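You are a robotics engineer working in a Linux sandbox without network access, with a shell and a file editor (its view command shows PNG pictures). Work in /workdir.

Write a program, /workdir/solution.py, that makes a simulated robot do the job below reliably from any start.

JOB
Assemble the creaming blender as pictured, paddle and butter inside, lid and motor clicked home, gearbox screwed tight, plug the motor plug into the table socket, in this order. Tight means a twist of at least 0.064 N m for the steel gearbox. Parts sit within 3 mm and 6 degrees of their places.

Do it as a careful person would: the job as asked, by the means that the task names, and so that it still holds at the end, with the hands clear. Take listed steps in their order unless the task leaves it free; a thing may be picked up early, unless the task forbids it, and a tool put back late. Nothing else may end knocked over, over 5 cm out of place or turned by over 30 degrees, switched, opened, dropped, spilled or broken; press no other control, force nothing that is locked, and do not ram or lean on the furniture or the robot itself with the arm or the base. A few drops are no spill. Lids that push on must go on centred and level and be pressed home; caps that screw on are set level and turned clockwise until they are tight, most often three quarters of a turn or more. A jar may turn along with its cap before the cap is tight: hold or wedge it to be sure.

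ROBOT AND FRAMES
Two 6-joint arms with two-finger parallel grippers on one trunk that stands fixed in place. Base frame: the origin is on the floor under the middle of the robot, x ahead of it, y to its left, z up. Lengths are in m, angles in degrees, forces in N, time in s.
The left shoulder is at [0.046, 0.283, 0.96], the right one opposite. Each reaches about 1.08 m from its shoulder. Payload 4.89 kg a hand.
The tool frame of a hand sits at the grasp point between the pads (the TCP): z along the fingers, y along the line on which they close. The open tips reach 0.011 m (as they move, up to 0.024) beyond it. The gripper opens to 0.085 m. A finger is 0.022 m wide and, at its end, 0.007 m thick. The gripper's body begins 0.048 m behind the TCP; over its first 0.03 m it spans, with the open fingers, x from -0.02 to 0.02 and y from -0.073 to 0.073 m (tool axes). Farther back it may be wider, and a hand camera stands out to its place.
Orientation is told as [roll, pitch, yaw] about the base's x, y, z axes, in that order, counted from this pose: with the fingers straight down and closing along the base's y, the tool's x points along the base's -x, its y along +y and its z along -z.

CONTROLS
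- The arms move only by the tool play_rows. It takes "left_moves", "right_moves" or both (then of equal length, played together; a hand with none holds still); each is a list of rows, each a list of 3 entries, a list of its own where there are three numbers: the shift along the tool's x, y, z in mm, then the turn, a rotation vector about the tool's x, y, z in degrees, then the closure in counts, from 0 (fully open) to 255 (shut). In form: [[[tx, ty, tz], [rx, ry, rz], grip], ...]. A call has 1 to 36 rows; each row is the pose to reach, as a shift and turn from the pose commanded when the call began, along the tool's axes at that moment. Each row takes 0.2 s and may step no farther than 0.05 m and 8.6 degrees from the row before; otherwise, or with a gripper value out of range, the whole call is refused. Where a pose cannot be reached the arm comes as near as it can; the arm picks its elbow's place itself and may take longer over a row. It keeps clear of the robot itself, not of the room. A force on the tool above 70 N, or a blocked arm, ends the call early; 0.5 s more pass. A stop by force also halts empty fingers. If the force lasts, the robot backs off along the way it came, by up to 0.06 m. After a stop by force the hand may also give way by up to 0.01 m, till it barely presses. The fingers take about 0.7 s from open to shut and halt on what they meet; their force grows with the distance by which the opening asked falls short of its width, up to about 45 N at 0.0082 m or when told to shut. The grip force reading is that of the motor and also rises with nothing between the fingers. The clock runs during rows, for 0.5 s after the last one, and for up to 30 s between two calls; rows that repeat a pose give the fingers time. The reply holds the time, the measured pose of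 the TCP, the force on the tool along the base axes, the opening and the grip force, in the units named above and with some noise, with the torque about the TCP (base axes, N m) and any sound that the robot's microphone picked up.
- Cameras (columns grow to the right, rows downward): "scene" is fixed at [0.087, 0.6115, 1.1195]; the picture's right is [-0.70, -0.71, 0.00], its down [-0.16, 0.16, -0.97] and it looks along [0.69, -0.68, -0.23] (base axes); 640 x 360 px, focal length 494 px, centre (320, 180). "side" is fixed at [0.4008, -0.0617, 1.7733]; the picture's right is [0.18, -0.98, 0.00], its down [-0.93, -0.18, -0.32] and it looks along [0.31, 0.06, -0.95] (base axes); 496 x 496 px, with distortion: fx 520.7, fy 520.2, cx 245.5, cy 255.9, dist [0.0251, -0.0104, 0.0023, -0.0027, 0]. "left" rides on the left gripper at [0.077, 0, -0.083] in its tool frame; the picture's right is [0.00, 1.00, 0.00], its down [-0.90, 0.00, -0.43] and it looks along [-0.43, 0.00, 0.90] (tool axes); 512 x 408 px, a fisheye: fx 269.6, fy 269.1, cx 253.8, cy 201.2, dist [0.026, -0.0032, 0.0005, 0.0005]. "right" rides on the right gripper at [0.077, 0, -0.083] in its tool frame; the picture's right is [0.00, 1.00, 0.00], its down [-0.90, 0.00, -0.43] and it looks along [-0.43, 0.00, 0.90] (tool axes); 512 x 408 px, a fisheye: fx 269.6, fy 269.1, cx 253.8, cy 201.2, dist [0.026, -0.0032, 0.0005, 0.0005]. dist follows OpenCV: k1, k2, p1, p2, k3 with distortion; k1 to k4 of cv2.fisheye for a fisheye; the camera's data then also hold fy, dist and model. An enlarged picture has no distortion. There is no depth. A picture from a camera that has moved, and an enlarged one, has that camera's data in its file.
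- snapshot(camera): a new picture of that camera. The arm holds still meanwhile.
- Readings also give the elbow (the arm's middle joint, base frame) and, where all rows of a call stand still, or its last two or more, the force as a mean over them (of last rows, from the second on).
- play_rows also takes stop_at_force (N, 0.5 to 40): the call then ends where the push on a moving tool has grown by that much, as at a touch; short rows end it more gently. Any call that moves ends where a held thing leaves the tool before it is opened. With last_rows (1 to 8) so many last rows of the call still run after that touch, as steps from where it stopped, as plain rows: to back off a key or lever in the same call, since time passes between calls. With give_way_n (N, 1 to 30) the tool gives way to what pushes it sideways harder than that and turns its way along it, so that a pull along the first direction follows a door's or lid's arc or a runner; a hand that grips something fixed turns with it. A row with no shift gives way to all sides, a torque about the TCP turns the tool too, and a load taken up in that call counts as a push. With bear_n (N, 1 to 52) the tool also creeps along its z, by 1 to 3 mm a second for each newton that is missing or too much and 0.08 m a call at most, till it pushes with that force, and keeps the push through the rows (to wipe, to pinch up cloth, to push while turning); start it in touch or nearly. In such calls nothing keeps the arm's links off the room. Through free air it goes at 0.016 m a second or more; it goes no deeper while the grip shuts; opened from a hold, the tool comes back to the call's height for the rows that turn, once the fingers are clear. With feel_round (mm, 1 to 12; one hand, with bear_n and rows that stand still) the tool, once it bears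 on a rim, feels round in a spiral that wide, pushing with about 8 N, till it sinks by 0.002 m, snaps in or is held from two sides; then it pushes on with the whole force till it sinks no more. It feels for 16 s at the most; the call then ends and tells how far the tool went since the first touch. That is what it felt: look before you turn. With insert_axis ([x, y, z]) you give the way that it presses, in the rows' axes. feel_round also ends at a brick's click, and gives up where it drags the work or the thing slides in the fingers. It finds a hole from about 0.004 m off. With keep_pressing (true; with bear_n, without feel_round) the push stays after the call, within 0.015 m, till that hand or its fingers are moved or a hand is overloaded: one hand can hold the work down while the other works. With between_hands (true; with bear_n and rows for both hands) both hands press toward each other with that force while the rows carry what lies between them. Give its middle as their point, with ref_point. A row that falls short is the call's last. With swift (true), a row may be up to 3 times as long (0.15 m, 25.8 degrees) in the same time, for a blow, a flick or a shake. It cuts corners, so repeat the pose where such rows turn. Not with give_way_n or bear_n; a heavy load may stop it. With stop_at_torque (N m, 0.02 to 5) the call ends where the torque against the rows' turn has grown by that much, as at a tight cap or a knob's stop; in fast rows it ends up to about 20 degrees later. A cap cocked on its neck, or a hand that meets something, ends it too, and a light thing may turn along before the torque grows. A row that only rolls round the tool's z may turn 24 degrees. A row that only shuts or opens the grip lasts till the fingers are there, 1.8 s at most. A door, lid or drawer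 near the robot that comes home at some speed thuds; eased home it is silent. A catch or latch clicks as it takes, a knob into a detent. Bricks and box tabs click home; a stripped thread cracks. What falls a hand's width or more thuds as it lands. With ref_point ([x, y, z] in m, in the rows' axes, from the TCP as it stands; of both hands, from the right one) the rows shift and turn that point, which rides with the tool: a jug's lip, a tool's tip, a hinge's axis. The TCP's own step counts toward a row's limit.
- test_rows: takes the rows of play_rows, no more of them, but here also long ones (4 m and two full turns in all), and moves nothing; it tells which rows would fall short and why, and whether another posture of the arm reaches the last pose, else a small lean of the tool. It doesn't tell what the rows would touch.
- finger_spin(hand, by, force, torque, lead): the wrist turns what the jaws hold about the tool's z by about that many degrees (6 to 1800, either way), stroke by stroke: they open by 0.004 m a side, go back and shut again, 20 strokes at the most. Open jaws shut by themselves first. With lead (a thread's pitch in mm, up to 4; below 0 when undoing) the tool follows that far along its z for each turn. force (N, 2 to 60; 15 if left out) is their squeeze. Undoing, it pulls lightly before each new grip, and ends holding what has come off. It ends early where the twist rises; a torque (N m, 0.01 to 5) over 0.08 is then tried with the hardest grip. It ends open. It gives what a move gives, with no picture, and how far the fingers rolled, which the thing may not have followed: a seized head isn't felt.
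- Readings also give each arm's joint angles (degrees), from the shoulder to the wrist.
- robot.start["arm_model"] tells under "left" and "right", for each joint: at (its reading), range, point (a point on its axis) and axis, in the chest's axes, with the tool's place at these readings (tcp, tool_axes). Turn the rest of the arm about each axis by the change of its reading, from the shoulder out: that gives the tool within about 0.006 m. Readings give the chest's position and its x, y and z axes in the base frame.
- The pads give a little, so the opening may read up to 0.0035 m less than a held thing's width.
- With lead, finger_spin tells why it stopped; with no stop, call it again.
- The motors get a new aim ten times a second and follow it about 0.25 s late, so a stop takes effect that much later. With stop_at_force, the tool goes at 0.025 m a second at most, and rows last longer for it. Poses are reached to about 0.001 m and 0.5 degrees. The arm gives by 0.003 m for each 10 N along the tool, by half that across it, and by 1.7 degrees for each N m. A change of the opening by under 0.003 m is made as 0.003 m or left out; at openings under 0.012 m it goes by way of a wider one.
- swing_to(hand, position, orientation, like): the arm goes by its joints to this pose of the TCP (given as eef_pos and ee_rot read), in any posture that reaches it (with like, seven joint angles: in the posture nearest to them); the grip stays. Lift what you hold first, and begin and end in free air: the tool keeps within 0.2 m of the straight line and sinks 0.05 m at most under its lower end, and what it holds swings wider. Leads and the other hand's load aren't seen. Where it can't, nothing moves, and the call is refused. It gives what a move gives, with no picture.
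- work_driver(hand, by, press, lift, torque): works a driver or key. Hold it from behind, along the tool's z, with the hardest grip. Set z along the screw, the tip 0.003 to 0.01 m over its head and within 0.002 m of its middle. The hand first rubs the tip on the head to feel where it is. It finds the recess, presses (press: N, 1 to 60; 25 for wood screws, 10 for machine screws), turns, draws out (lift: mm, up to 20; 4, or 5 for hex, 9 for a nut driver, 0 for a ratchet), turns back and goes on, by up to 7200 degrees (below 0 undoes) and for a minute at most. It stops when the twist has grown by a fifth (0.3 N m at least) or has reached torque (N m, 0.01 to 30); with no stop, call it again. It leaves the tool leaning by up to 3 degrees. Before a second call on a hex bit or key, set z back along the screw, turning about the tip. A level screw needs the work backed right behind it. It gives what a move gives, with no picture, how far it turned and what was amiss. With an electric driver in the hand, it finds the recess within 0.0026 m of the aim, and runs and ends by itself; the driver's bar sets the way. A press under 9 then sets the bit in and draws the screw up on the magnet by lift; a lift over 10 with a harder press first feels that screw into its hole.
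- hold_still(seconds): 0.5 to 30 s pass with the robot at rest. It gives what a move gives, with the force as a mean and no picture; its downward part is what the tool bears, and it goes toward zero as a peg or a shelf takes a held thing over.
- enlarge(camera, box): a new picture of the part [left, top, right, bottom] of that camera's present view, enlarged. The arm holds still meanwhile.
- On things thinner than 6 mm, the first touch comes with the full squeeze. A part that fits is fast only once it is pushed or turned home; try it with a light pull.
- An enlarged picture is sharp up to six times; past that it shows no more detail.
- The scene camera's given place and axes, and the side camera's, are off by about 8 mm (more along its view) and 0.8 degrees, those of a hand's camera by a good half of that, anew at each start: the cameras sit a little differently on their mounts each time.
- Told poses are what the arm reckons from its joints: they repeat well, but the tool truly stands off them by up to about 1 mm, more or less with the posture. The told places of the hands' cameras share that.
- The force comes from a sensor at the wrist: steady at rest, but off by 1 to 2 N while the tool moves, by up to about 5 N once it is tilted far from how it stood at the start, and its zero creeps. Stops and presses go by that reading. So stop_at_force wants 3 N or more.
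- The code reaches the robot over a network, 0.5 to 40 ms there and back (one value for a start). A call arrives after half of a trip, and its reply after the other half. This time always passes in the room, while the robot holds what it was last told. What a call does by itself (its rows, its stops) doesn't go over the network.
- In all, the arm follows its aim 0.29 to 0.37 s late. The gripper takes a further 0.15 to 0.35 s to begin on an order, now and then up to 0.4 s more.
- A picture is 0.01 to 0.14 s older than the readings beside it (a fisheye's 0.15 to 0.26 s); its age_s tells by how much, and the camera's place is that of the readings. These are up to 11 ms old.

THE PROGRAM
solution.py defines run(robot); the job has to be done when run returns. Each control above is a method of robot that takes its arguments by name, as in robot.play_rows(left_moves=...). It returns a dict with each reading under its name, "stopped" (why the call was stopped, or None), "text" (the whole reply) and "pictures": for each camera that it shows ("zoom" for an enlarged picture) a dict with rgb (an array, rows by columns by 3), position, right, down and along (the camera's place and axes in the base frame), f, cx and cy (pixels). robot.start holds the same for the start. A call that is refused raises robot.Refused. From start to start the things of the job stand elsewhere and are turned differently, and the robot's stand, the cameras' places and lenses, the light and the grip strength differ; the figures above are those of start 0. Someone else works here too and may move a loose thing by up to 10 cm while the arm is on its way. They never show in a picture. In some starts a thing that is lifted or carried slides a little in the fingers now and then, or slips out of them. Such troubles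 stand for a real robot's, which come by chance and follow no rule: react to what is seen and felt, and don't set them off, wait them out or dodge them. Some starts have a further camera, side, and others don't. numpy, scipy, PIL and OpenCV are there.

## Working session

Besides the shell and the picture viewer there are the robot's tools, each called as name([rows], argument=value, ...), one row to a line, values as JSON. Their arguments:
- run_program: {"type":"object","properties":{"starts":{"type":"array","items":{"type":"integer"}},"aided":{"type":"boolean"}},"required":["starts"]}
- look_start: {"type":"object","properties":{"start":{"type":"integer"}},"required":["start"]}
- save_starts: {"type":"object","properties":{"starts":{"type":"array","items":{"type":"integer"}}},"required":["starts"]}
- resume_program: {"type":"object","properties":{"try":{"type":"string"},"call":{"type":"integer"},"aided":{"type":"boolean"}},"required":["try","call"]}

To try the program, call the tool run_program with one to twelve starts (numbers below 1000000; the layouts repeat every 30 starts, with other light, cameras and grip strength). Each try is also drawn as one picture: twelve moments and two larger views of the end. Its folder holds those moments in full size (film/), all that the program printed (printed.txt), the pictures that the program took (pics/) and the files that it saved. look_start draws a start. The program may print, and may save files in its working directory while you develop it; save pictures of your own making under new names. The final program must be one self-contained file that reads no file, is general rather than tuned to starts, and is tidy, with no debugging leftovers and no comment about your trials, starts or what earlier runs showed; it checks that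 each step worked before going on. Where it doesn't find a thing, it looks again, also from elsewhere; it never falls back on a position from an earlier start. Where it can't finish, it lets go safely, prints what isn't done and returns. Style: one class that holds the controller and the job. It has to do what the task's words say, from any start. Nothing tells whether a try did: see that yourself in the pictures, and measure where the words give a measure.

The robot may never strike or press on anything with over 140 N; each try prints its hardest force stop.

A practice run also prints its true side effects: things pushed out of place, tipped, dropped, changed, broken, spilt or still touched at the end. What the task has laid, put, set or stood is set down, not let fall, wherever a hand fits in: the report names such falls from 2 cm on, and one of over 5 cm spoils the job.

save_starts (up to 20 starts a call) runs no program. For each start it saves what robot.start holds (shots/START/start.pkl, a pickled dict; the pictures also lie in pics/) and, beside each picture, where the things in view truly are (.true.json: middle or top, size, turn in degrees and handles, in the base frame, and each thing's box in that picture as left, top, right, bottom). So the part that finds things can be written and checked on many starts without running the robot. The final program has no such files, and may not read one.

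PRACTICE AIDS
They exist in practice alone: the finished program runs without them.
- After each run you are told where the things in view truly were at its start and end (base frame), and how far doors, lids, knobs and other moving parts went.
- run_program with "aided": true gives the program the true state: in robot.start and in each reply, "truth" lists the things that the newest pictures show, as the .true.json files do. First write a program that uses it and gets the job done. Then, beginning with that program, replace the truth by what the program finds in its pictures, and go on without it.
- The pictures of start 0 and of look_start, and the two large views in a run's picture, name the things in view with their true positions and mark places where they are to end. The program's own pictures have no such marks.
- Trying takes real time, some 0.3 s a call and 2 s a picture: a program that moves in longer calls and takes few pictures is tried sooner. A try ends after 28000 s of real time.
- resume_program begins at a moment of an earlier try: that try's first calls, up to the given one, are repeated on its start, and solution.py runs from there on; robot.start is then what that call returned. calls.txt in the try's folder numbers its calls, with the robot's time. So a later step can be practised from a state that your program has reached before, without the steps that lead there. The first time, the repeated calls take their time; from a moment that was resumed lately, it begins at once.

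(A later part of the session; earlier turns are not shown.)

```bash
cd /workdir; ls dev; wc -l dev/p*.py; cat dev/p2_parts.py
```

```text
base.py
build.sh
cal.py
cam.py
dev.py
e1.py
e2.py
e3.py
e4.py
e5.py
e6.py
e7.py
e8.py
ev.py
final_a.py
fit.py
kin.py
lay.py
lg.sh
lib.py
light.py
lk.py
log.txt
m.py
mc.py
mkcache.py
old_p4.py
p1_geo.py
p2_parts.py
p3_see.py
p4_bak7.py
p4_job.py
rp.py
st.py
sub.py
t1.py
t10.py
t11.py
t2.py
t3.py
t4.py
t5.py
t6.py
t7.py
t8.py
t9.py
tune.py
x.sh
   148 dev/p1_geo.py
   202 dev/p2_parts.py
   352 dev/p3_see.py
   924 dev/p4_bak7.py
   950 dev/p4_job.py
  2576 total


# ---------------------------------------------------------------- the parts (sizes in mm)

def ring(radius, z, count=48):
    a = np.linspace(0, 2 * np.pi, count, endpoint=False)
    return np.c_[radius * np.cos(a), radius * np.sin(a), np.full(count, float(z))] * MM


def square(half, z):
    side = np.c_[np.full(12, half), np.linspace(-0.8, 0.8, 12) * half, np.full(12, z)] * MM
    return apply(turn(Z, [0, 90, 180, 270]), side).reshape(-1, 3)


def turned(*profile):
    """The convex pieces of a round body, from its (radius, height) profile."""
    return [np.vstack([ring(*a), ring(*b)]) for a, b in zip(profile, profile[1:])]


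def block(size, middle, radius):
    """A box with rounded edges."""
    k = np.arange(90) + 0.5
    h = 1 - k / 45
    ball = np.c_[np.sqrt(1 - h * h) * np.cos(2.4 * k), np.sqrt(1 - h * h) * np.sin(2.4 * k), h]
    corners = 2 * np.array(list(np.ndindex(2, 2, 2))) - 1
    points = [c * (np.array(size) / 2 - radius) + radius * np.vstack([ball[(ball * c > 0).all(1)], np.diag(c)])
              for c in corners]
    return (np.vstack(points) + middle) * MM


def along_x(points, y, z):
    return apply(pose([0, y * MM, z * MM]) @ turn(Y, 90), points)


def shape(solids=(), sign=0, marks=(), bands=()):
    """Convex pieces, circles on a face and circles round a side.

    A sign tells a bright (1) from a dark (-1) inside, for all colours or for each.
    """
    return dict(solids=list(solids), sign=sign, marks=list(marks), bands=list(bands),
                middle=np.vstack(list(solids) + [mark for mark, _ in marks]).mean(0))


def pad(y):
    """The dark face of an open finger, in the tool's frame."""
    corners = [apply(pose(np.multiply([x, y + side, 7], MM)) @ turn(X, 90), ring(4, 0, 16))
               for x in (-7, 7) for side in (-0.6, 0.6)]
    return np.vstack(corners + [block((22, 0, 0), (0, y, -26.5), 0)])


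SHAPES = dict(
    pads=shape([pad(-43.45), pad(43.45)], -1),
    tub=shape(marks=[(ring(62.3, 85, 72), 1), (ring(58.7, 85, 72), -1)]),
    paddle=shape(turned((11, 0), (12, 1), (12, 5), (8, 18), (8, 67), (4.5, 71), (4.5, 87.5), (2.5, 92))
                 + [block((44, 4, 18), (x, 0, 11), 1.4) for x in (-30, 30)], 0, [(ring(8, 67, 24), 0)]),
    butter=shape([block((26, 26, 26), (0, 0, 13), 2)], (1, 0.35, -1), [(square(12.4, 25.4), 0)]),
    lid=shape(turned((66.4, 0), (66.5, 11.5), (64.3, 14)) + turned((21, 14), (21, 32.5), (19.6, 34)),
              marks=[(ring(5.5, 34, 32), -1), (ring(19.6, 34), 0),
                     (ring(62.6, 0)[::-1], -1), (ring(12.3, 10, 24)[::-1], 0)]),
    gearbox=shape(turned((25.8, 0), (26.5, 4), (26.7, 17), (25.1, 44), (24, 46)),
                  marks=[(ring(24, 46), 0), (ring(16.5, 46), 0), (ring(14.5, 44), 0),
                         (ring(25.8, 0)[::-1], 0), (ring(23, 0)[::-1], 0)], bands=[ring(26.6, 4.2), ring(26.6, 17)]),
    motor=shape(turned((12, 0), (13.8, 2), (13.8, 15)) + turned((6, 174), (4, 188))
                + turned((22.6, 15), (25.5, 27), (27, 55), (26, 87), (22.4, 120.5), (22.2, 147), (23.5, 161),
                         (19, 174)),
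                bands=[ring(22.2, 147.3), ring(22.6, 15)]),
    plug=shape([block((34, 36, 18), (0, 0, 9), 5), along_x(turned((4, -29), (6, -17))[0], 0, 9)]
               + [along_x(pin, y, 9) for y in (-9.5, 9.5) for pin in turned((2, 17), (2, 35), (1, 36))]),
    socket=shape([block((9.4, 84, 84), (4.7, 0, 44), 3), block((51, 92.4, 86), (35.5, 0, 43), 4.5)], 1,
                 [(along_x(ring(2.7, 0, 20), y, 44)[::-1], -1) for y in (-9.5, 9.5)]
                 + [(along_x(ring(r, 0, 36), 0, 44)[::-1], sign) for r, sign in ((24.2, 1), (25.3, -1))]),
    holder=shape(turned((45, 0), (45, 6), (30, 20)), marks=[(ring(30, 20), 0)]),
)


def rest(x, z, pitch, roll=0):
    return pose([x * MM, 0, z * MM]) @ turn(Y, pitch) @ turn(Z, roll)


# The ways a part rests on the table: its pose, the heights at which its outline is sharp, the turn to search.
RESTS = dict(
    tub=[(pose(), [85], 0)],
    socket=[(pose(), [85], 180)],
    holder=[(pose(), [10], 0)],
    lid=[(pose(), [10], 0), (rest(0, 34, 180), [30], 0)],
    gearbox=[(pose(), [46], 0), (rest(0, 46, 180), [46], 0), (rest(-23, 27.5, 93), [26, 46], 360)],
    motor=[(rest(0, 4, 0), [165], 0), (rest(-94, 29, 92, 180), [25], 360)],
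    plug=[(pose(), [10], 360)],
    paddle=[(pose(), [3, 20, 65], 180), (rest(-30, 12.3, 93.7, 90), [10], 360)],
    butter=[(rest(0, 3, 0), [25], 90)],
)

# The share of its outline by which a part is known, where that is less than for the small ones.
SURE = dict(tub=0.25, socket=0.27, lid=0.28, holder=0.32)

# The height of each part's foot over the tub's when it is home.
SEATS = dict(tub=0, paddle=6 * MM, butter=6 * MM, lid=75 * MM, gearbox=89 * MM, motor=120 * MM)
BESIDE_BLADES = turn(Z, [90, -90]) @ pose(28 * MM * X)  # the cubes' places, seen from the paddle
PLUGGED = pose([-17 * MM, 0, 35.5 * MM])  # the plug's place, seen from the socket


def skin(solids, spacing=4 * MM):
    """Points spread over the surface of convex pieces."""
    points = []
    for solid in solids:
        for a, b, c in solid[ConvexHull(solid, qhull_options='QJ').simplices]:
            n = int(np.linalg.norm([b - a, c - a, c - b], axis=1).max() / spacing * 1.5) + 2
            u, v = np.array(np.triu_indices(n)) / (n - 1)
            points.append(a + np.outer(u, b - c) + np.outer(v, c - a))
    points = np.vstack(points)
    return points[np.unique(np.round(points / spacing), axis=0, return_index=True)[1]]


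SKINS = {kind: skin(SHAPES[kind]['solids']) for kind in RESTS if kind != 'tub'}
SKINS['tub'] = np.vstack([ring(r, z, 96) for z in range(5, 86, 4) for r in (59, 62)])


# ---------------------------------------------------------------- the hand

OPEN = 85 * MM


def tip(opening):
    """How far the fingertips reach beyond the grasp point."""
    return np.sqrt(0.0575 ** 2 - (opening / 2 - 0.0055) ** 2) - 0.033


def hand_balls(opening):
    """The hand as balls (x, y, z, radius) in the tool's frame."""
    y, z = opening / MM / 2, tip(opening) / MM
    chain = lambda a, b, count, xs, radius: [(x, side * v, w, radius) for v, w in np.linspace(a, b, count)
                                             for x in xs for side in (-1, 1)]
    return MM * np.array(
        chain((y + 3.7, z - 4), (y + 3.7, z - 34), 5, (-7, 0, 7), 4)
        + chain((y + 5, z - 18), (y + 10, z - 44), 3, (-3, 3), 6)
        + chain((y + 22, z - 53), (56, -76), 3, (-6, 6), 8)
        + chain((y + 7, z - 47), (16, -72), 3, (-12, 0, 12), 7.5)
        + chain((12, -58), (28, -70), 2, (-10, 10), 10)
        + [(0, 0, z, 38) for z in (-108, -130, -155)] + [(0, 0, z, 45) for z in (-190, -242)]
        + [(-40, -12, -107, 19), (-40, 12, -107, 19), (82, 0, -97, 23), (55, 0, -115, 12)])


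def grips(point, beyond, width, tilts, rise=True):
    """Tool poses that close along y on a part, the tips a little beyond a point, leaning by each of the tilts.

    With rise, the point is the lowest that a fingertip may come to.
    """
    tilts = np.array(tilts, float)
    angle = np.radians(tilts)
    lift = rise * (beyond * np.cos(angle) + 9 * np.abs(np.sin(angle)))
    return (pose((point + np.outer(lift, Z)) * MM) @ turn(Y, -tilts) @ DOWN
            @ pose([0, 0, beyond * MM - tip(width * MM)]))


def products(first, second):
    """Each of some poses combined with each of some others."""
    return (first[:, None] @ second).reshape(-1, 4, 4)


ROUND = turn(Z, np.arange(0, 360, 10))
LEANS = [0, 10, -10, 20, -20, 30, -30, 40, -40]
FLIP = turn(Z, 180)
ALONG_MOTOR = pose([0, 0, 92 * MM]) @ turn(Y, 90)  # at its point of balance, short of its button
ROCKED = pose(9 * MM * Z) @ turn(X, [0, 12, -12]) @ pose(-9 * MM * Z)

# The turns under which a part grips the same, its grips (best first), its width there and the opening to come with.
Grips = namedtuple('Grips', 'turns holds width opening')

# The grips in which the parts are put in their places.
FITTING = dict(
    tub=Grips(ROUND, grips((0, 60.5, 64), 12, 4, LEANS), 4 * MM, 30 * MM),
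    paddle=Grips(ROUND, np.vstack([grips((0, 0, z), 14, 16, LEANS) for z in (46, 54)]), 16 * MM, 40 * MM),
    butter=Grips(ROUND[::9], grips((-5, 0, 18), 0, 26, [0]) @ turn(Z, [0, 180]), 26 * MM, 38 * MM),
    lid=Grips(ROUND, grips((0, 0, 17), 8, 42, LEANS), 42 * MM, 60 * MM),
    gearbox=Grips(ROUND, grips((0, 0, 6), 12, 52, LEANS), 52 * MM, 68 * MM),
    motor=Grips(ROUND, ALONG_MOTOR @ grips((0, 0, 0), 14, 52, [30, 35, 25, 40, 20, 45, 15, 10, 5, 0], False) @ FLIP,
                52 * MM, 68 * MM),
    plug=Grips(ROCKED, grips((-2, 0, 3), 6, 36, [20, 15, 25, 30]), 36 * MM, 50 * MM),
)

# The grips for only moving a part that lies out of reach or hemmed in.
MOVING = dict(
    FITTING,
    butter=FITTING['butter']._replace(holds=grips((0, 0, 8), 4, 26, LEANS)),
    lid=FITTING['lid']._replace(holds=grips((0, 0, 17), 8, 42, LEANS + [50, -50])),
    gearbox=FITTING['gearbox']._replace(holds=grips((0, 0, 6), 10, 52, LEANS + [50, -50, 60, -60])),
    paddle=FITTING['paddle']._replace(holds=grips((0, 0, 40), 10, 16, LEANS + [50, -50, 60, -60])),
    motor=FITTING['motor']._replace(holds=products(
        ALONG_MOTOR @ grips((0, 0, 0), 14, 52, [0, 15, -15, 30, -30, 45, -45], False), turn(Z, [180, 0]))),
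    plug=FITTING['plug']._replace(holds=products(grips((-2, 0, 3), 6, 36, LEANS), turn(Z, [0, 180]))),
)

# The grips for picking up a part that has fallen over.
RIGHTING = dict(
    paddle=FITTING['paddle']._replace(holds=grips((0, 0, 34), 5, 16, [90, -90, 105, -105, 75, -75, 120, -120], False)),
    lid=Grips(ROUND, turn(Y, 180) @ grips((0, 64.5, -8), 4, 4, [0, 15, -15, 30, -30]), 4 * MM, 20 * MM),
    gearbox=FITTING['gearbox']._replace(holds=grips((0, 0, 16), 8, 52, np.arange(180, -180, -15), False)),
)

# The poses of the shut hand for a push along x, the fingertips at the origin.
PUSHES = products(spin([(a, b, 0) for a in (0, 18, -18, 36, -36) for b in (0, 18, -18, 36)]),
                  ROUND[::9] @ DOWN @ pose(-tip(0) * Z))
```

```bash
cd /workdir; cat dev/p1_geo.py dev/p3_see.py
```

```text
"""Assembles the creaming blender and plugs it in.

Both hand cameras survey the table and are calibrated on the way. The parts are found by fitting their
outlines to the pictures. Each part is then taken with a grip that is planned for reach and clearance,
measured in the hand, set in place by touch and checked. Poses are 4 x 4 matrices in the base frame.
"""
from collections import namedtuple

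import cv2
import numpy as np
from scipy.optimize import least_squares
from scipy.spatial import ConvexHull, cKDTree
from scipy.spatial.distance import cdist
from scipy.spatial.transform import Rotation

X, Y, Z = np.eye(3)
MM = 0.001


# ---------------------------------------------------------------- poses

def unit(v):
    return v / np.linalg.norm(v, axis=-1, keepdims=True)


def pose(p=(0, 0, 0), R=np.eye(3)):
    p, R = np.asarray(p, float), np.asarray(R, float)
    T = np.zeros(np.broadcast_shapes(p.shape[:-1], R.shape[:-2]) + (4, 4))
    T[..., :3, :3], T[..., :3, 3], T[..., 3, 3] = R, p, 1
    return T


def spin(vector):
    """The turn about the origin by a rotation vector in degrees."""
    vector = np.asarray(vector, float)
    R = Rotation.from_rotvec(vector.reshape(-1, 3), degrees=True).as_matrix()
    return pose(R=R.reshape(vector.shape + (3,)))


def turn(axis, degrees):
    return spin(np.multiply.outer(degrees, axis))


def rotvec(T):
    return Rotation.from_matrix(T[..., :3, :3]).as_rotvec(degrees=True)


def place(T):
    return T[..., :3, 3]


def apply(T, points):
    return points @ np.swapaxes(T[..., :3, :3], -1, -2) + place(T)[..., None, :]


def between(a, b):
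    """The pose b as seen from the pose a."""
    return np.linalg.inv(a) @ b


def heading(v):
    return np.degrees(np.arctan2(v[..., 1], v[..., 0]))


def lean(T):
    """The angle of a pose's z axis from the vertical."""
    return np.degrees(np.arccos(np.clip(T[..., 2, 2], -1, 1)))


def gap(a, b):
    """The level distance between two poses."""
    return np.linalg.norm((place(a) - place(b))[..., :2], axis=-1)


def effort(path, step):
    """How many rows it takes to each pose of a path, at a step in metres and a turn to match."""
    moves = between(path[:-1], path[1:])
    rows = np.maximum(np.linalg.norm(place(moves), axis=1), np.linalg.norm(rotvec(moves), axis=1) / 190) / step
    return np.r_[0, np.cumsum(rows + 1e-9)]


def spaced(path, count):
    """So many poses, evenly spread along a path after its first."""
    run = effort(path, 1)
    at = np.linspace(0, run[-1], count + 1)[1:]
    k = np.clip(np.searchsorted(run, at) - 1, 0, len(path) - 2)
    share, moves = ((at - run[k]) / np.diff(run)[k])[:, None], between(path[k], path[k + 1])
    return path[k] @ pose(place(moves) * share) @ spin(rotvec(moves) * share)


DOWN = turn(Y, 180)


# ---------------------------------------------------------------- the arms

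def arm_geometry(model, chest):
    point, axis = np.array(model['point']), np.array(model['axis'])
    side = np.sign(axis[0, 2])
    link = lambda a, b: np.linalg.norm(np.cross(point[b] - point[a], axis[1]))
    return dict(base=point[0] + chest, side=side, upper=link(1, 3), fore=link(3, 4),
                offset=(point[6] - point[0]) @ axis[1], wrist=-side * (point[6] - point[5]) @ axis[5],
                tool=abs((model['tcp'] - point[5]) @ model['tool_axes'][2]),
                limits=np.delete(model['range'], 2, 0))


def joints(arm, T):
    """The six joint angles for tool poses, and the reach that is left over."""
    x, z = T[..., :3, 0], T[..., :3, 2]
    wrist = place(T) - arm['tool'] * z - arm['base']
    across = np.clip(arm['offset'] / np.hypot(wrist[..., 0], wrist[..., 1]), -1, 1)
    swing = np.arctan2(wrist[..., 1], wrist[..., 0]) - np.arcsin(across)
    out = np.stack([np.cos(swing), np.sin(swing), 0 * swing], -1)
    normal = np.cross(Z, out)
    link = unit(np.cross(z, normal) + 1e-12)
    end = wrist - arm['wrist'] * link
    r, h, a, b = (end * out).sum(-1), end[..., 2], arm['upper'], arm['fore']
    elbow = np.arccos(np.clip((r * r + h * h - a * a - b * b) / (2 * a * b), -1, 1))
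    shoulder = np.arctan2(r, h) - np.arctan2(b * np.sin(elbow), a + b * np.cos(elbow))
    pitch = np.pi / 2 + shoulder + elbow - np.arctan2((link * out).sum(-1), link[..., 2])
    yaw = np.arccos(np.clip(arm['side'] * (z * normal).sum(-1), -1, 1))
    roll = arm['side'] * np.arctan2((np.cross(x, link) * z).sum(-1), -(link * x).sum(-1))
    q = np.degrees(np.stack([arm['side'] * swing, shoulder, elbow, pitch, yaw, roll], -1))
    q[..., 3] = (q[..., 3] + 76) % 360 - 76
    return q, a + b - np.hypot(r, h)


def linkage(arm, q):
    """The tool poses for joint angles, and the corners of the arm from the elbow on."""
    swing, shoulder, elbow, pitch, yaw, roll = np.radians(np.moveaxis(q, -1, 0))[..., None]
    out = np.cos(swing) * X + arm['side'] * np.sin(swing) * Y
    normal = np.cross(Z, out)
    along = lambda angle: np.sin(angle) * out + np.cos(angle) * Z
    bend = arm['base'] + arm['upper'] * along(shoulder)
    end = bend + arm['fore'] * along(shoulder + elbow)
    link = along(np.pi / 2 + shoulder + elbow - pitch)
    knee = end + arm['offset'] * normal
    wrist = knee + arm['wrist'] * link
    z = np.sin(yaw) * np.cross(normal, link) + arm['side'] * np.cos(yaw) * normal
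    x = -link * np.cos(roll) + np.cross(link, z) * np.sin(arm['side'] * roll)
    T = pose(wrist + arm['tool'] * z, np.stack([x, np.cross(z, x), z], -1))
    return T, np.stack([bend, end, knee, wrist], -2)


def reaches(arm, T, slack=0.006):
    """Whether the arm takes tool poses with some reach and joint travel to spare, and its wrist well bent."""
    q, left = joints(arm, T)
    within = (q > arm['limits'][:, 0] + 6) & (q < arm['limits'][:, 1] - 6)
    return within.all(-1) & (left > slack) & (np.abs(q[..., 4] - 90) < 68)


# ---------------------------------------------------------------- seeing

def camera_pose(picture):
    return pose(picture['position'], np.transpose([picture[k] for k in ('right', 'down', 'along')]))


def project(picture, points):
    """The pixels (as array indices) at which points show."""
    v = (points - place(picture['eye'])) @ picture['eye'][:3, :3]
    r = np.hypot(v[..., 0], v[..., 1]) + 1e-12
    if picture.get('model') == 'fisheye':
        angle = np.arctan2(r, v[..., 2])
        scale = angle * np.polyval([*picture['dist'][::-1], 1], angle ** 2) / r
    else:
        scale = 1 / np.maximum(v[..., 2], 1e-3)
    focal = np.array([picture['f'], picture.get('fy', picture['f'])])
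    return v[..., :2] * scale[..., None] * focal + [picture['cx'] - 0.5, picture['cy'] - 0.5]


def rays(picture, pixels):
    """The directions of a fisheye's pixels in the camera's own axes."""
    xy = (pixels + 0.5 - [picture['cx'], picture['cy']]) / [picture['f'], picture['fy']]
    angle = r = np.linalg.norm(xy, axis=1) + 1e-12
    for _ in range(6):
        angle = r / np.polyval([*picture['dist'][::-1], 1], angle ** 2)
    return np.c_[xy * (np.sin(angle) / r)[:, None], np.cos(angle)]


def sample(image, pixels, **border):
    return cv2.remap(image, pixels.astype(np.float32), None, cv2.INTER_LINEAR, **border)


def in_view(picture, points, cover=None):
    """Which points lie in the picture and behind none of the covering balls."""
    at = project(picture, points)
    seen = (at > 3).all(1) & (at < np.array(picture['rgb'].shape[1::-1]) - 4).all(1)
    if cover is not None:
        ways, balls = points - place(picture['eye']), cover[:, :3] - place(picture['eye'])
        depth = unit(ways) @ balls.T
        seen &= ~(((balls ** 2).sum(1) - depth ** 2 < cover[:, 3] ** 2) & (depth > 0)
                  & (depth < np.linalg.norm(ways, axis=1)[:, None] + 2 * MM)).any(1)
    return seen


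def outline(model, T, eye, count=140):
    """Points on the edges that a shape shows to an eye, with their outward directions and signs."""
    eye = apply(np.linalg.inv(T), eye[None])[0]
    found = [np.zeros((3, 0, 3))]
    if model['solids']:
        look = unit(model['middle'] - eye)
        side = unit(np.cross(look, np.eye(3)[np.argmin(np.abs(look))]))
        plane = np.array([side, np.cross(look, side)])
        flat = lambda v: (v - eye) @ plane.T / ((v - eye) @ look)[:, None]
        hulls = []
        for solid in model['solids']:
            rim = solid[cv2.convexHull((flat(solid) * 1e3).astype(np.float32), returnPoints=False)[:, 0]]
            edge = np.roll(flat(rim), -1, 0) - flat(rim)
            length = np.linalg.norm(edge, axis=1) + 1e-12
            normal = np.c_[edge[:, 1], -edge[:, 0]] / length[:, None]
            hulls.append((rim, length, normal, (flat(rim) * normal).sum(1)))
        step = 2 * np.ptp(flat(np.vstack([hull[0] for hull in hulls])), axis=0).sum() / count
        for i, (rim, length, normal, _) in enumerate(hulls):
            run = np.r_[0, np.cumsum(length)]
            at = np.arange(step / 2, run[-1], step)
            k = np.searchsorted(run, at) - 1
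            edge = (np.roll(rim, -1, 0) - rim)[k]
            points = rim[k] + edge * ((at - run[k]) / length[k])[:, None]
            out = np.cross(edge, points - eye)
            out *= np.sign((out * (normal[k] @ plane)).sum(1))[:, None]
            bare = np.ones(len(k), bool)
            for j, (_, _, other, offset) in enumerate(hulls):
                bare &= (flat(points) @ other.T - offset).max(1) > (1e-4 if j < i else -1e-4) - (j == i)
                bare &= ((flat(points) + 1e-3 * normal[k]) @ other.T - offset).max(1) > 0
            found.append((points[bare], out[bare], np.full((bare.sum(), 3), model['sign'])))
    for points, sign in model['marks']:
        out = np.cross(np.roll(points, -1, 0) - np.roll(points, 1, 0), points - eye)
        if (out * (points - points.mean(0))).sum() < 0:
            found.append((points, -out, np.full(points.shape, sign)))
    for points in model['bands']:
        out = np.cross(np.roll(points, -1, 0) - np.roll(points, 1, 0), points - eye)
        near = (unit(points - points.mean(0)) * unit(eye - points)).sum(1) > 0.3
        found.append((points[near], out[near], np.zeros((near.sum(), 3))))
    points, out, signs = map(np.concatenate, zip(*found))
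    return apply(T, points), unit(out) @ T[:3, :3].T, signs


def edges(picture, points, out, signs, reach):
    """The five strongest edges across each outline point: their offsets and strengths, and a pixel's size."""
    pixel = 1.0 if picture.get('model') else 2.0
    if 'soft' not in picture:
        picture['soft'] = cv2.GaussianBlur(picture['rgb'].astype(np.float32), (0, 0), 0.6 * pixel)
    at = project(picture, points)
    way = (project(picture, points + out * MM) - at) / MM
    size = 1 / (np.linalg.norm(way, axis=1) + 1e-9)
    step = np.maximum(reach / 16, size * pixel / 2)[:, None]
    k = np.arange(-18, 19)
    line = at[:, None] + way[:, None] * (step * k)[..., None]
    aside = (np.c_[-way[:, 1], way[:, 0]] * size[:, None])[:, None]
    colour = sum(sample(picture['soft'], line + o * aside, borderMode=cv2.BORDER_REPLICATE)
                 for o in (-1.5, 0, 1.5)) / 3
    inner, outer = colour[:, :-2], colour[:, 2:]
    change = (inner - outer) / ((inner + outer).mean(2, keepdims=True) / 2 + 25)
    strength = np.sqrt(change.mean(2) ** 2 + 4 * change.var(2)) * ((signs[:, None] * change).sum(2) >= 0)
    a, b, c = strength[:, :-2], strength[:, 1:-1], strength[:, 2:]
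    peak = b * ((b > a) & (b >= c))
    offset = (k[2:-2] + (peak > 0) * 0.5 * (a - c) / np.minimum(a - 2 * b + c, -1e-9)) * step
    best = np.argsort(-peak, 1)[:, :5]
    peak, offset = np.take_along_axis(peak, best, 1), np.take_along_axis(offset, best, 1)
    return offset, peak ** 2 / (peak ** 2 + 0.05 ** 2), size


def fit(model, T, pictures, spread, reach=0.008, count=140, axes=np.eye(4), cover=None):
    """Moves a shape onto its edges in the pictures. Returns its pose and the share of its outline that was found.

    spread holds how far it may be off, in mm and degrees, along and about the given axes.
    """
    spread = np.maximum(np.r_[np.multiply(spread[:3], MM), np.radians(spread[3:])], 1e-7)
    axes, moved, rng = axes[:3, :3], np.zeros(6), np.random.default_rng(0)
    while True:
        pivot, found = apply(T, model['middle'][None])[0], []
        for picture in pictures:
            points, out, signs = outline(model, T, place(picture['eye']), count)
            seen = in_view(picture, points, cover)
            if seen.any():
                found.append((np.c_[out @ axes, np.cross(points - pivot, out) @ axes][seen],
                              *edges(picture, points[seen], out[seen], signs[seen], reach)))
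        if sum(len(part[0]) for part in found) < 20:
            return T, 0.0
        slope, offset, weight, size = map(np.concatenate, zip(*found))
        blur = np.maximum(0.8 * size, max(reach / 6, 0.25 * MM))[:, None]
        match = lambda x: weight * np.exp(-0.5 * (((x @ slope.T)[..., None] - offset) / blur) ** 2)
        range_ = np.linalg.cholesky(np.linalg.inv(slope.T @ slope / len(slope) * (6 / reach) ** 2
                                                  + np.diag(spread ** -2)))
        x = np.zeros(6)
        for scale in (1.5, 0.75, 0.4):
            trials = x + np.vstack([np.zeros(6), rng.normal(size=(150, 6)) @ range_.T * scale])
            x = trials[np.argmax(match(trials).max(2).mean(1) - 0.01 * (((trials + moved) / spread) ** 2).sum(1))]
        for _ in range(8):
            score = match(x)
            aim, score = offset[np.arange(len(offset)), score.argmax(1)], score.max(1)
            pull = slope.T * score / blur[:, 0] ** 2 / len(slope)
            x = np.linalg.solve(pull @ slope + np.diag(0.03 / spread ** 2), pull @ aim - 0.03 * moved / spread ** 2)
        moved += x
        T = pose(pivot + axes @ x[:3]) @ spin(np.degrees(axes @ x[3:])) @ pose(-pivot) @ T
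        if reach < 0.002:
            return T, float(score.mean())
        reach /= 2


def matched_rays(pictures):
    """Pairs of rays that meet in the same spot of the room: the two pictures' numbers and the two rays."""
    features = []
    for picture in pictures:
        grey = cv2.cvtColor(picture['rgb'], cv2.COLOR_RGB2GRAY)
        finder = cv2.SIFT_create(contrastThreshold=0.012, enable_precise_upscale=True)
        spots, looks = finder.detectAndCompute(grey, beside_fingers(grey.shape).astype(np.uint8))
        small = np.array([spot.size < 9 for spot in spots])
        features.append((rays(picture, np.array([spot.pt for spot in spots])[small]),
                         np.sqrt(looks / looks.sum(1, keepdims=True))[small]))
    pairs = []
    for i, j in zip(*np.triu_indices(len(pictures), 1)):
        (a, a_looks), (b, b_looks), A, B = features[i], features[j], pictures[i]['eye'], pictures[j]['eye']
        planes = unit(np.cross(place(A) - place(B), a @ A[:3, :3].T))
        alike = a_looks @ b_looks.T * (np.abs(planes @ B[:3, :3] @ b.T) < 0.07)
        best = alike.argmax(1)
        second, first = np.sqrt(np.maximum(2 - 2 * np.sort(alike, 1)[:, -2:], 0)).T
        good = (alike.argmax(0)[best] == np.arange(len(a))) & (first < 0.75 * second) & (first < 0.5)
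        pairs.append((np.full(good.sum(), i), np.full(good.sum(), j), a[good], b[best[good]]))
    return map(np.concatenate, zip(*pairs))


def beside_fingers(size):
    """The part of a hand camera's picture that the open hand leaves free."""
    free = np.ones(size[:2], bool)
    free[235:, :180] = free[235:, -180:] = free[370:] = False
    return free


def calibrate(pictures):
    """How a hand camera truly sits against its told pose: the room gives its turn, its open fingers its place."""
    first = pictures[0]
    i, j, a, b = matched_rays(pictures)
    told = np.array([picture['eye'] for picture in pictures])

    def misses(mount):
        eyes = told @ mount
        u, v = np.einsum('nij,nj->ni', eyes[i, :3, :3], a), np.einsum('nij,nj->ni', eyes[j, :3, :3], b)
        m, n = np.cross(place(eyes[i]) - place(eyes[j]), u), np.cross(place(eyes[i]) - place(eyes[j]), v)
        return first['f'] * (m * v).sum(1) / np.sqrt((m * m + n * n).sum(1))

    def solve(mount, unknowns):
        x = np.zeros(unknowns)
        for scale in (3, 1, 0.3):
            x = least_squares(lambda x: np.r_[misses(mount(x)), x / 20], x, loss='cauchy', f_scale=scale).x
        return mount(x)

    rough = solve(lambda x: pose(x[:3] * MM) @ spin(x[3:]), 6)
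    fingers = dict(first, eye=first['eye'] @ rough, rgb=np.median([picture['rgb'] for picture in pictures], 0))
    pads, quality = fit(SHAPES['pads'], first['tool'], [fingers], (3, 3, 3, 0, 0, 0), 0.004)
    if quality < 0.4:
        return rough
    true, seen = place(between(first['eye'], first['tool'])), place(between(fingers['eye'], pads))
    return solve(lambda x: pose(true) @ spin(x) @ pose(-seen), 3)


GRID = 2 * MM
FIELD = np.stack(np.meshgrid(np.arange(0.46, 1.16, GRID), np.arange(-0.44, 0.56, GRID), indexing='ij'), -1)


def from_above(pictures, height):
    """Each picture's balanced log colours on the table's field at one height, NaN where it does not show."""
    points = np.dstack([FIELD, np.full(FIELD.shape[:2], height)])
    views = []
    for picture in pictures:
        if 'tones' not in picture:
            tones = np.log(picture['rgb'].astype(np.float32) + 4)
            tones[~beside_fingers(tones.shape)] = np.nan
            middle = sample(tones, project(picture, points[110:250, 130:360]), borderValue=[np.nan] * 3)
            picture['tones'] = tones - np.nanmedian(np.vstack([*middle, *tones[:200:40, ::40]]), 0)
        views.append(sample(picture['tones'], project(picture, points), borderValue=[np.nan] * 3))
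    return np.array(views)


def median(views):
    count = np.isfinite(views).sum(0, keepdims=True)
    return np.take_along_axis(np.sort(views, 0), np.vstack([(count - 1) // 2, count // 2]) % len(views), 0).mean(0)


def level(pictures, height):
    """The table's field from above, sharp at one height."""
    return median(from_above(pictures, height))


def relief(pictures, height):
    """How much more than usual the pictures disagree in their detail at one height, as they do where things stand."""
    detail = np.array([view - cv2.GaussianBlur(view, (0, 0), 3) for view in from_above(pictures, height)])
    spread = cv2.GaussianBlur(np.nan_to_num(median(np.abs(detail - median(detail)).mean(3)), nan=1), (0, 0), 3)
    return spread / np.percentile(spread[110:250, 130:360], 25)


def grain(image):
    """For each cell, how clearly an edge runs through it and which way, as a doubled angle."""
    slope = cv2.Sobel(image, cv2.CV_32F, 0, 1) / 8 + 1j * cv2.Sobel(image, cv2.CV_32F, 1, 0) / 8
    doubled = np.nan_to_num(slope.mean(2) ** 2 + 4 * ((slope - slope.mean(2, keepdims=True)) ** 2).mean(2))
    doubled /= np.abs(doubled) + 0.04 ** 2
    return np.array([cv2.GaussianBlur(part.astype(np.float32), (0, 0), 0.8) for part in (doubled.real, doubled.imag)])


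def posts(pictures, foot, radius, heights):
    """For each cell, how clearly the pictures show the two sides of a round post that stands on it."""
    index, found = (FIELD - FIELD[0, 0])[..., ::-1] / GRID, []
    for height in heights:
        for picture, view in zip(pictures, from_above(pictures, foot + height)):
            side = unit(FIELD - place(picture['eye'])[:2]) @ [1j, -1]
            along = (np.tensordot([1, -1j], grain(view), 1) * side ** 2).real + 0 * view[..., 0]
            aside = np.dstack([side.imag, side.real]) * radius / GRID
            found.append(np.minimum(*[sample(along, index + sign * aside) for sign in (1, -1)]))
    return np.nansum(found, 0) / np.maximum(np.isfinite(found).sum(0), len(found) / 3)


def likely_places(model, rest, edge_maps, span, allowed, count, known=None):
    """The best (score, x, y, yaw) matches of a shape's outline from above, with an edge map for each height.

    What matches in the known edge maps too counts less.
    """
    points, out, _ = outline(model, rest, np.array([0, 0, 0.8]), 200)
    layer = np.abs(points[:, 2:] / MM - list(edge_maps)).argmin(1)
    half = int(np.linalg.norm(points[:, :2], axis=1).max() / GRID) + 2

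    def match(maps, yaw):
        spots, score = np.round(apply(turn(Z, yaw), points)[:, :2] / GRID).astype(int) + half, 0
        for k, edge_map in enumerate(maps.values()):
            stamp = np.zeros((2 * half + 1, 2 * half + 1), complex)
            np.add.at(stamp, tuple(spots[layer == k].T), np.exp(2j * np.radians(heading(out[layer == k]) + yaw)))
            for a, b in zip(edge_map, (stamp.real, stamp.imag)):
                score += cv2.filter2D(a, -1, b, borderType=cv2.BORDER_CONSTANT) / (layer == k).sum() / len(maps)
        return score

    best, best_yaw = np.full(allowed.shape, -1.0), np.zeros(allowed.shape)
    for yaw in np.arange(-span / 2, span / 2 + 1, 100 / half):
        score = match(edge_maps, yaw) - (0.8 * np.maximum(match(known, yaw), 0) if known else 0)
        best_yaw[score > best] = yaw
        best = np.maximum(best, score)
    best[~allowed] = -1
    found = []
    while len(found) < count and best.max() > 0:
        cell = np.unravel_index(best.argmax(), best.shape)
        found.append((best[cell], *FIELD[cell], best_yaw[cell]))
        best[np.linalg.norm(FIELD - FIELD[cell], axis=2) < 0.015] = -1
    return found


def cells(points):
    """The indices of the field's cells under points."""
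    index = np.round((points[..., :2] - FIELD[0, 0]) / GRID).astype(int)
    return tuple(np.moveaxis(np.clip(index, 0, np.array(FIELD.shape[:2]) - 1), -1, 0))


def around(T, radius):
    return np.linalg.norm(FIELD - place(T)[:2], axis=2) < radius


def disc(radius):
    return cv2.getStructuringElement(cv2.MORPH_ELLIPSE, (2 * int(radius / GRID) + 1,) * 2)


def footprint(points, margin):
    """The cells under a part, and up to a margin around it."""
    mask = cv2.fillConvexPoly(np.zeros(FIELD.shape[:2], np.uint8), cv2.convexHull(np.c_[cells(points)[::-1]]), 1)
    return cv2.dilate(mask, disc(margin)) > 0


def patches(mask, width, area):
    """The parts of a mask that are at least so wide and so large, each as its cells' places."""
    count, labels = cv2.connectedComponents(cv2.morphologyEx(mask.astype(np.uint8), cv2.MORPH_OPEN, disc(width / 2)))
    return [FIELD[labels == k] for k in range(1, count) if (labels == k).sum() * GRID ** 2 > area]


def table_top(pictures, height):
    """Where the table is bare, in light or shade, and where it extends."""
    tones, flat = np.nan_to_num(level(pictures, height + 3 * MM), nan=-9), relief(pictures, height) < 1.7
    bare = (tones.std(2) < np.where(flat, 0.08, 0.06)) & (np.abs(tones.mean(2) + 0.05) < np.where(flat, 0.8, 0.3))
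    extent = cv2.erode(footprint(np.vstack(patches(bare, 0.02, 0.01)), 0).astype(np.uint8), disc(0.008)) > 0
    return bare & extent, extent


def things(covered):
    """The corners of each large thing that covers a part of the table."""
    covered = cv2.morphologyEx(covered.astype(np.uint8), cv2.MORPH_CLOSE, disc(0.012))
    return [patch[ConvexHull(patch).vertices] for patch in patches(covered, 0.04, 0.004)]


def wall(corners, foot, back):
    """Points on a wall through some corners that leans back a little less than the boards with the pictures do."""
    line = np.vstack([np.linspace(a, b, int(np.linalg.norm(a - b) / 0.008) + 2)
                      for a, b in zip(corners, np.roll(corners, 1, 0))])
    return np.vstack([np.c_[line, np.full(len(line), foot + z)] + 0.45 * z * back for z in np.arange(0, 0.2, 0.01)])


def bright_lines(tones, contrast):
    """The cells of a level picture through which a cord may run."""
    return cv2.morphologyEx(np.nan_to_num(tones.mean(2)), cv2.MORPH_TOPHAT, disc(0.008)) > contrast


def cord_near(pictures, tub):
    """Whether a cord runs over the tub's mouth."""
    return any(bright_lines(level(pictures, tub[2, 3] + height), 0.25)[around(tub, 0.05)].sum() > 25
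               for height in (0.082, 0.09, 0.098))
```

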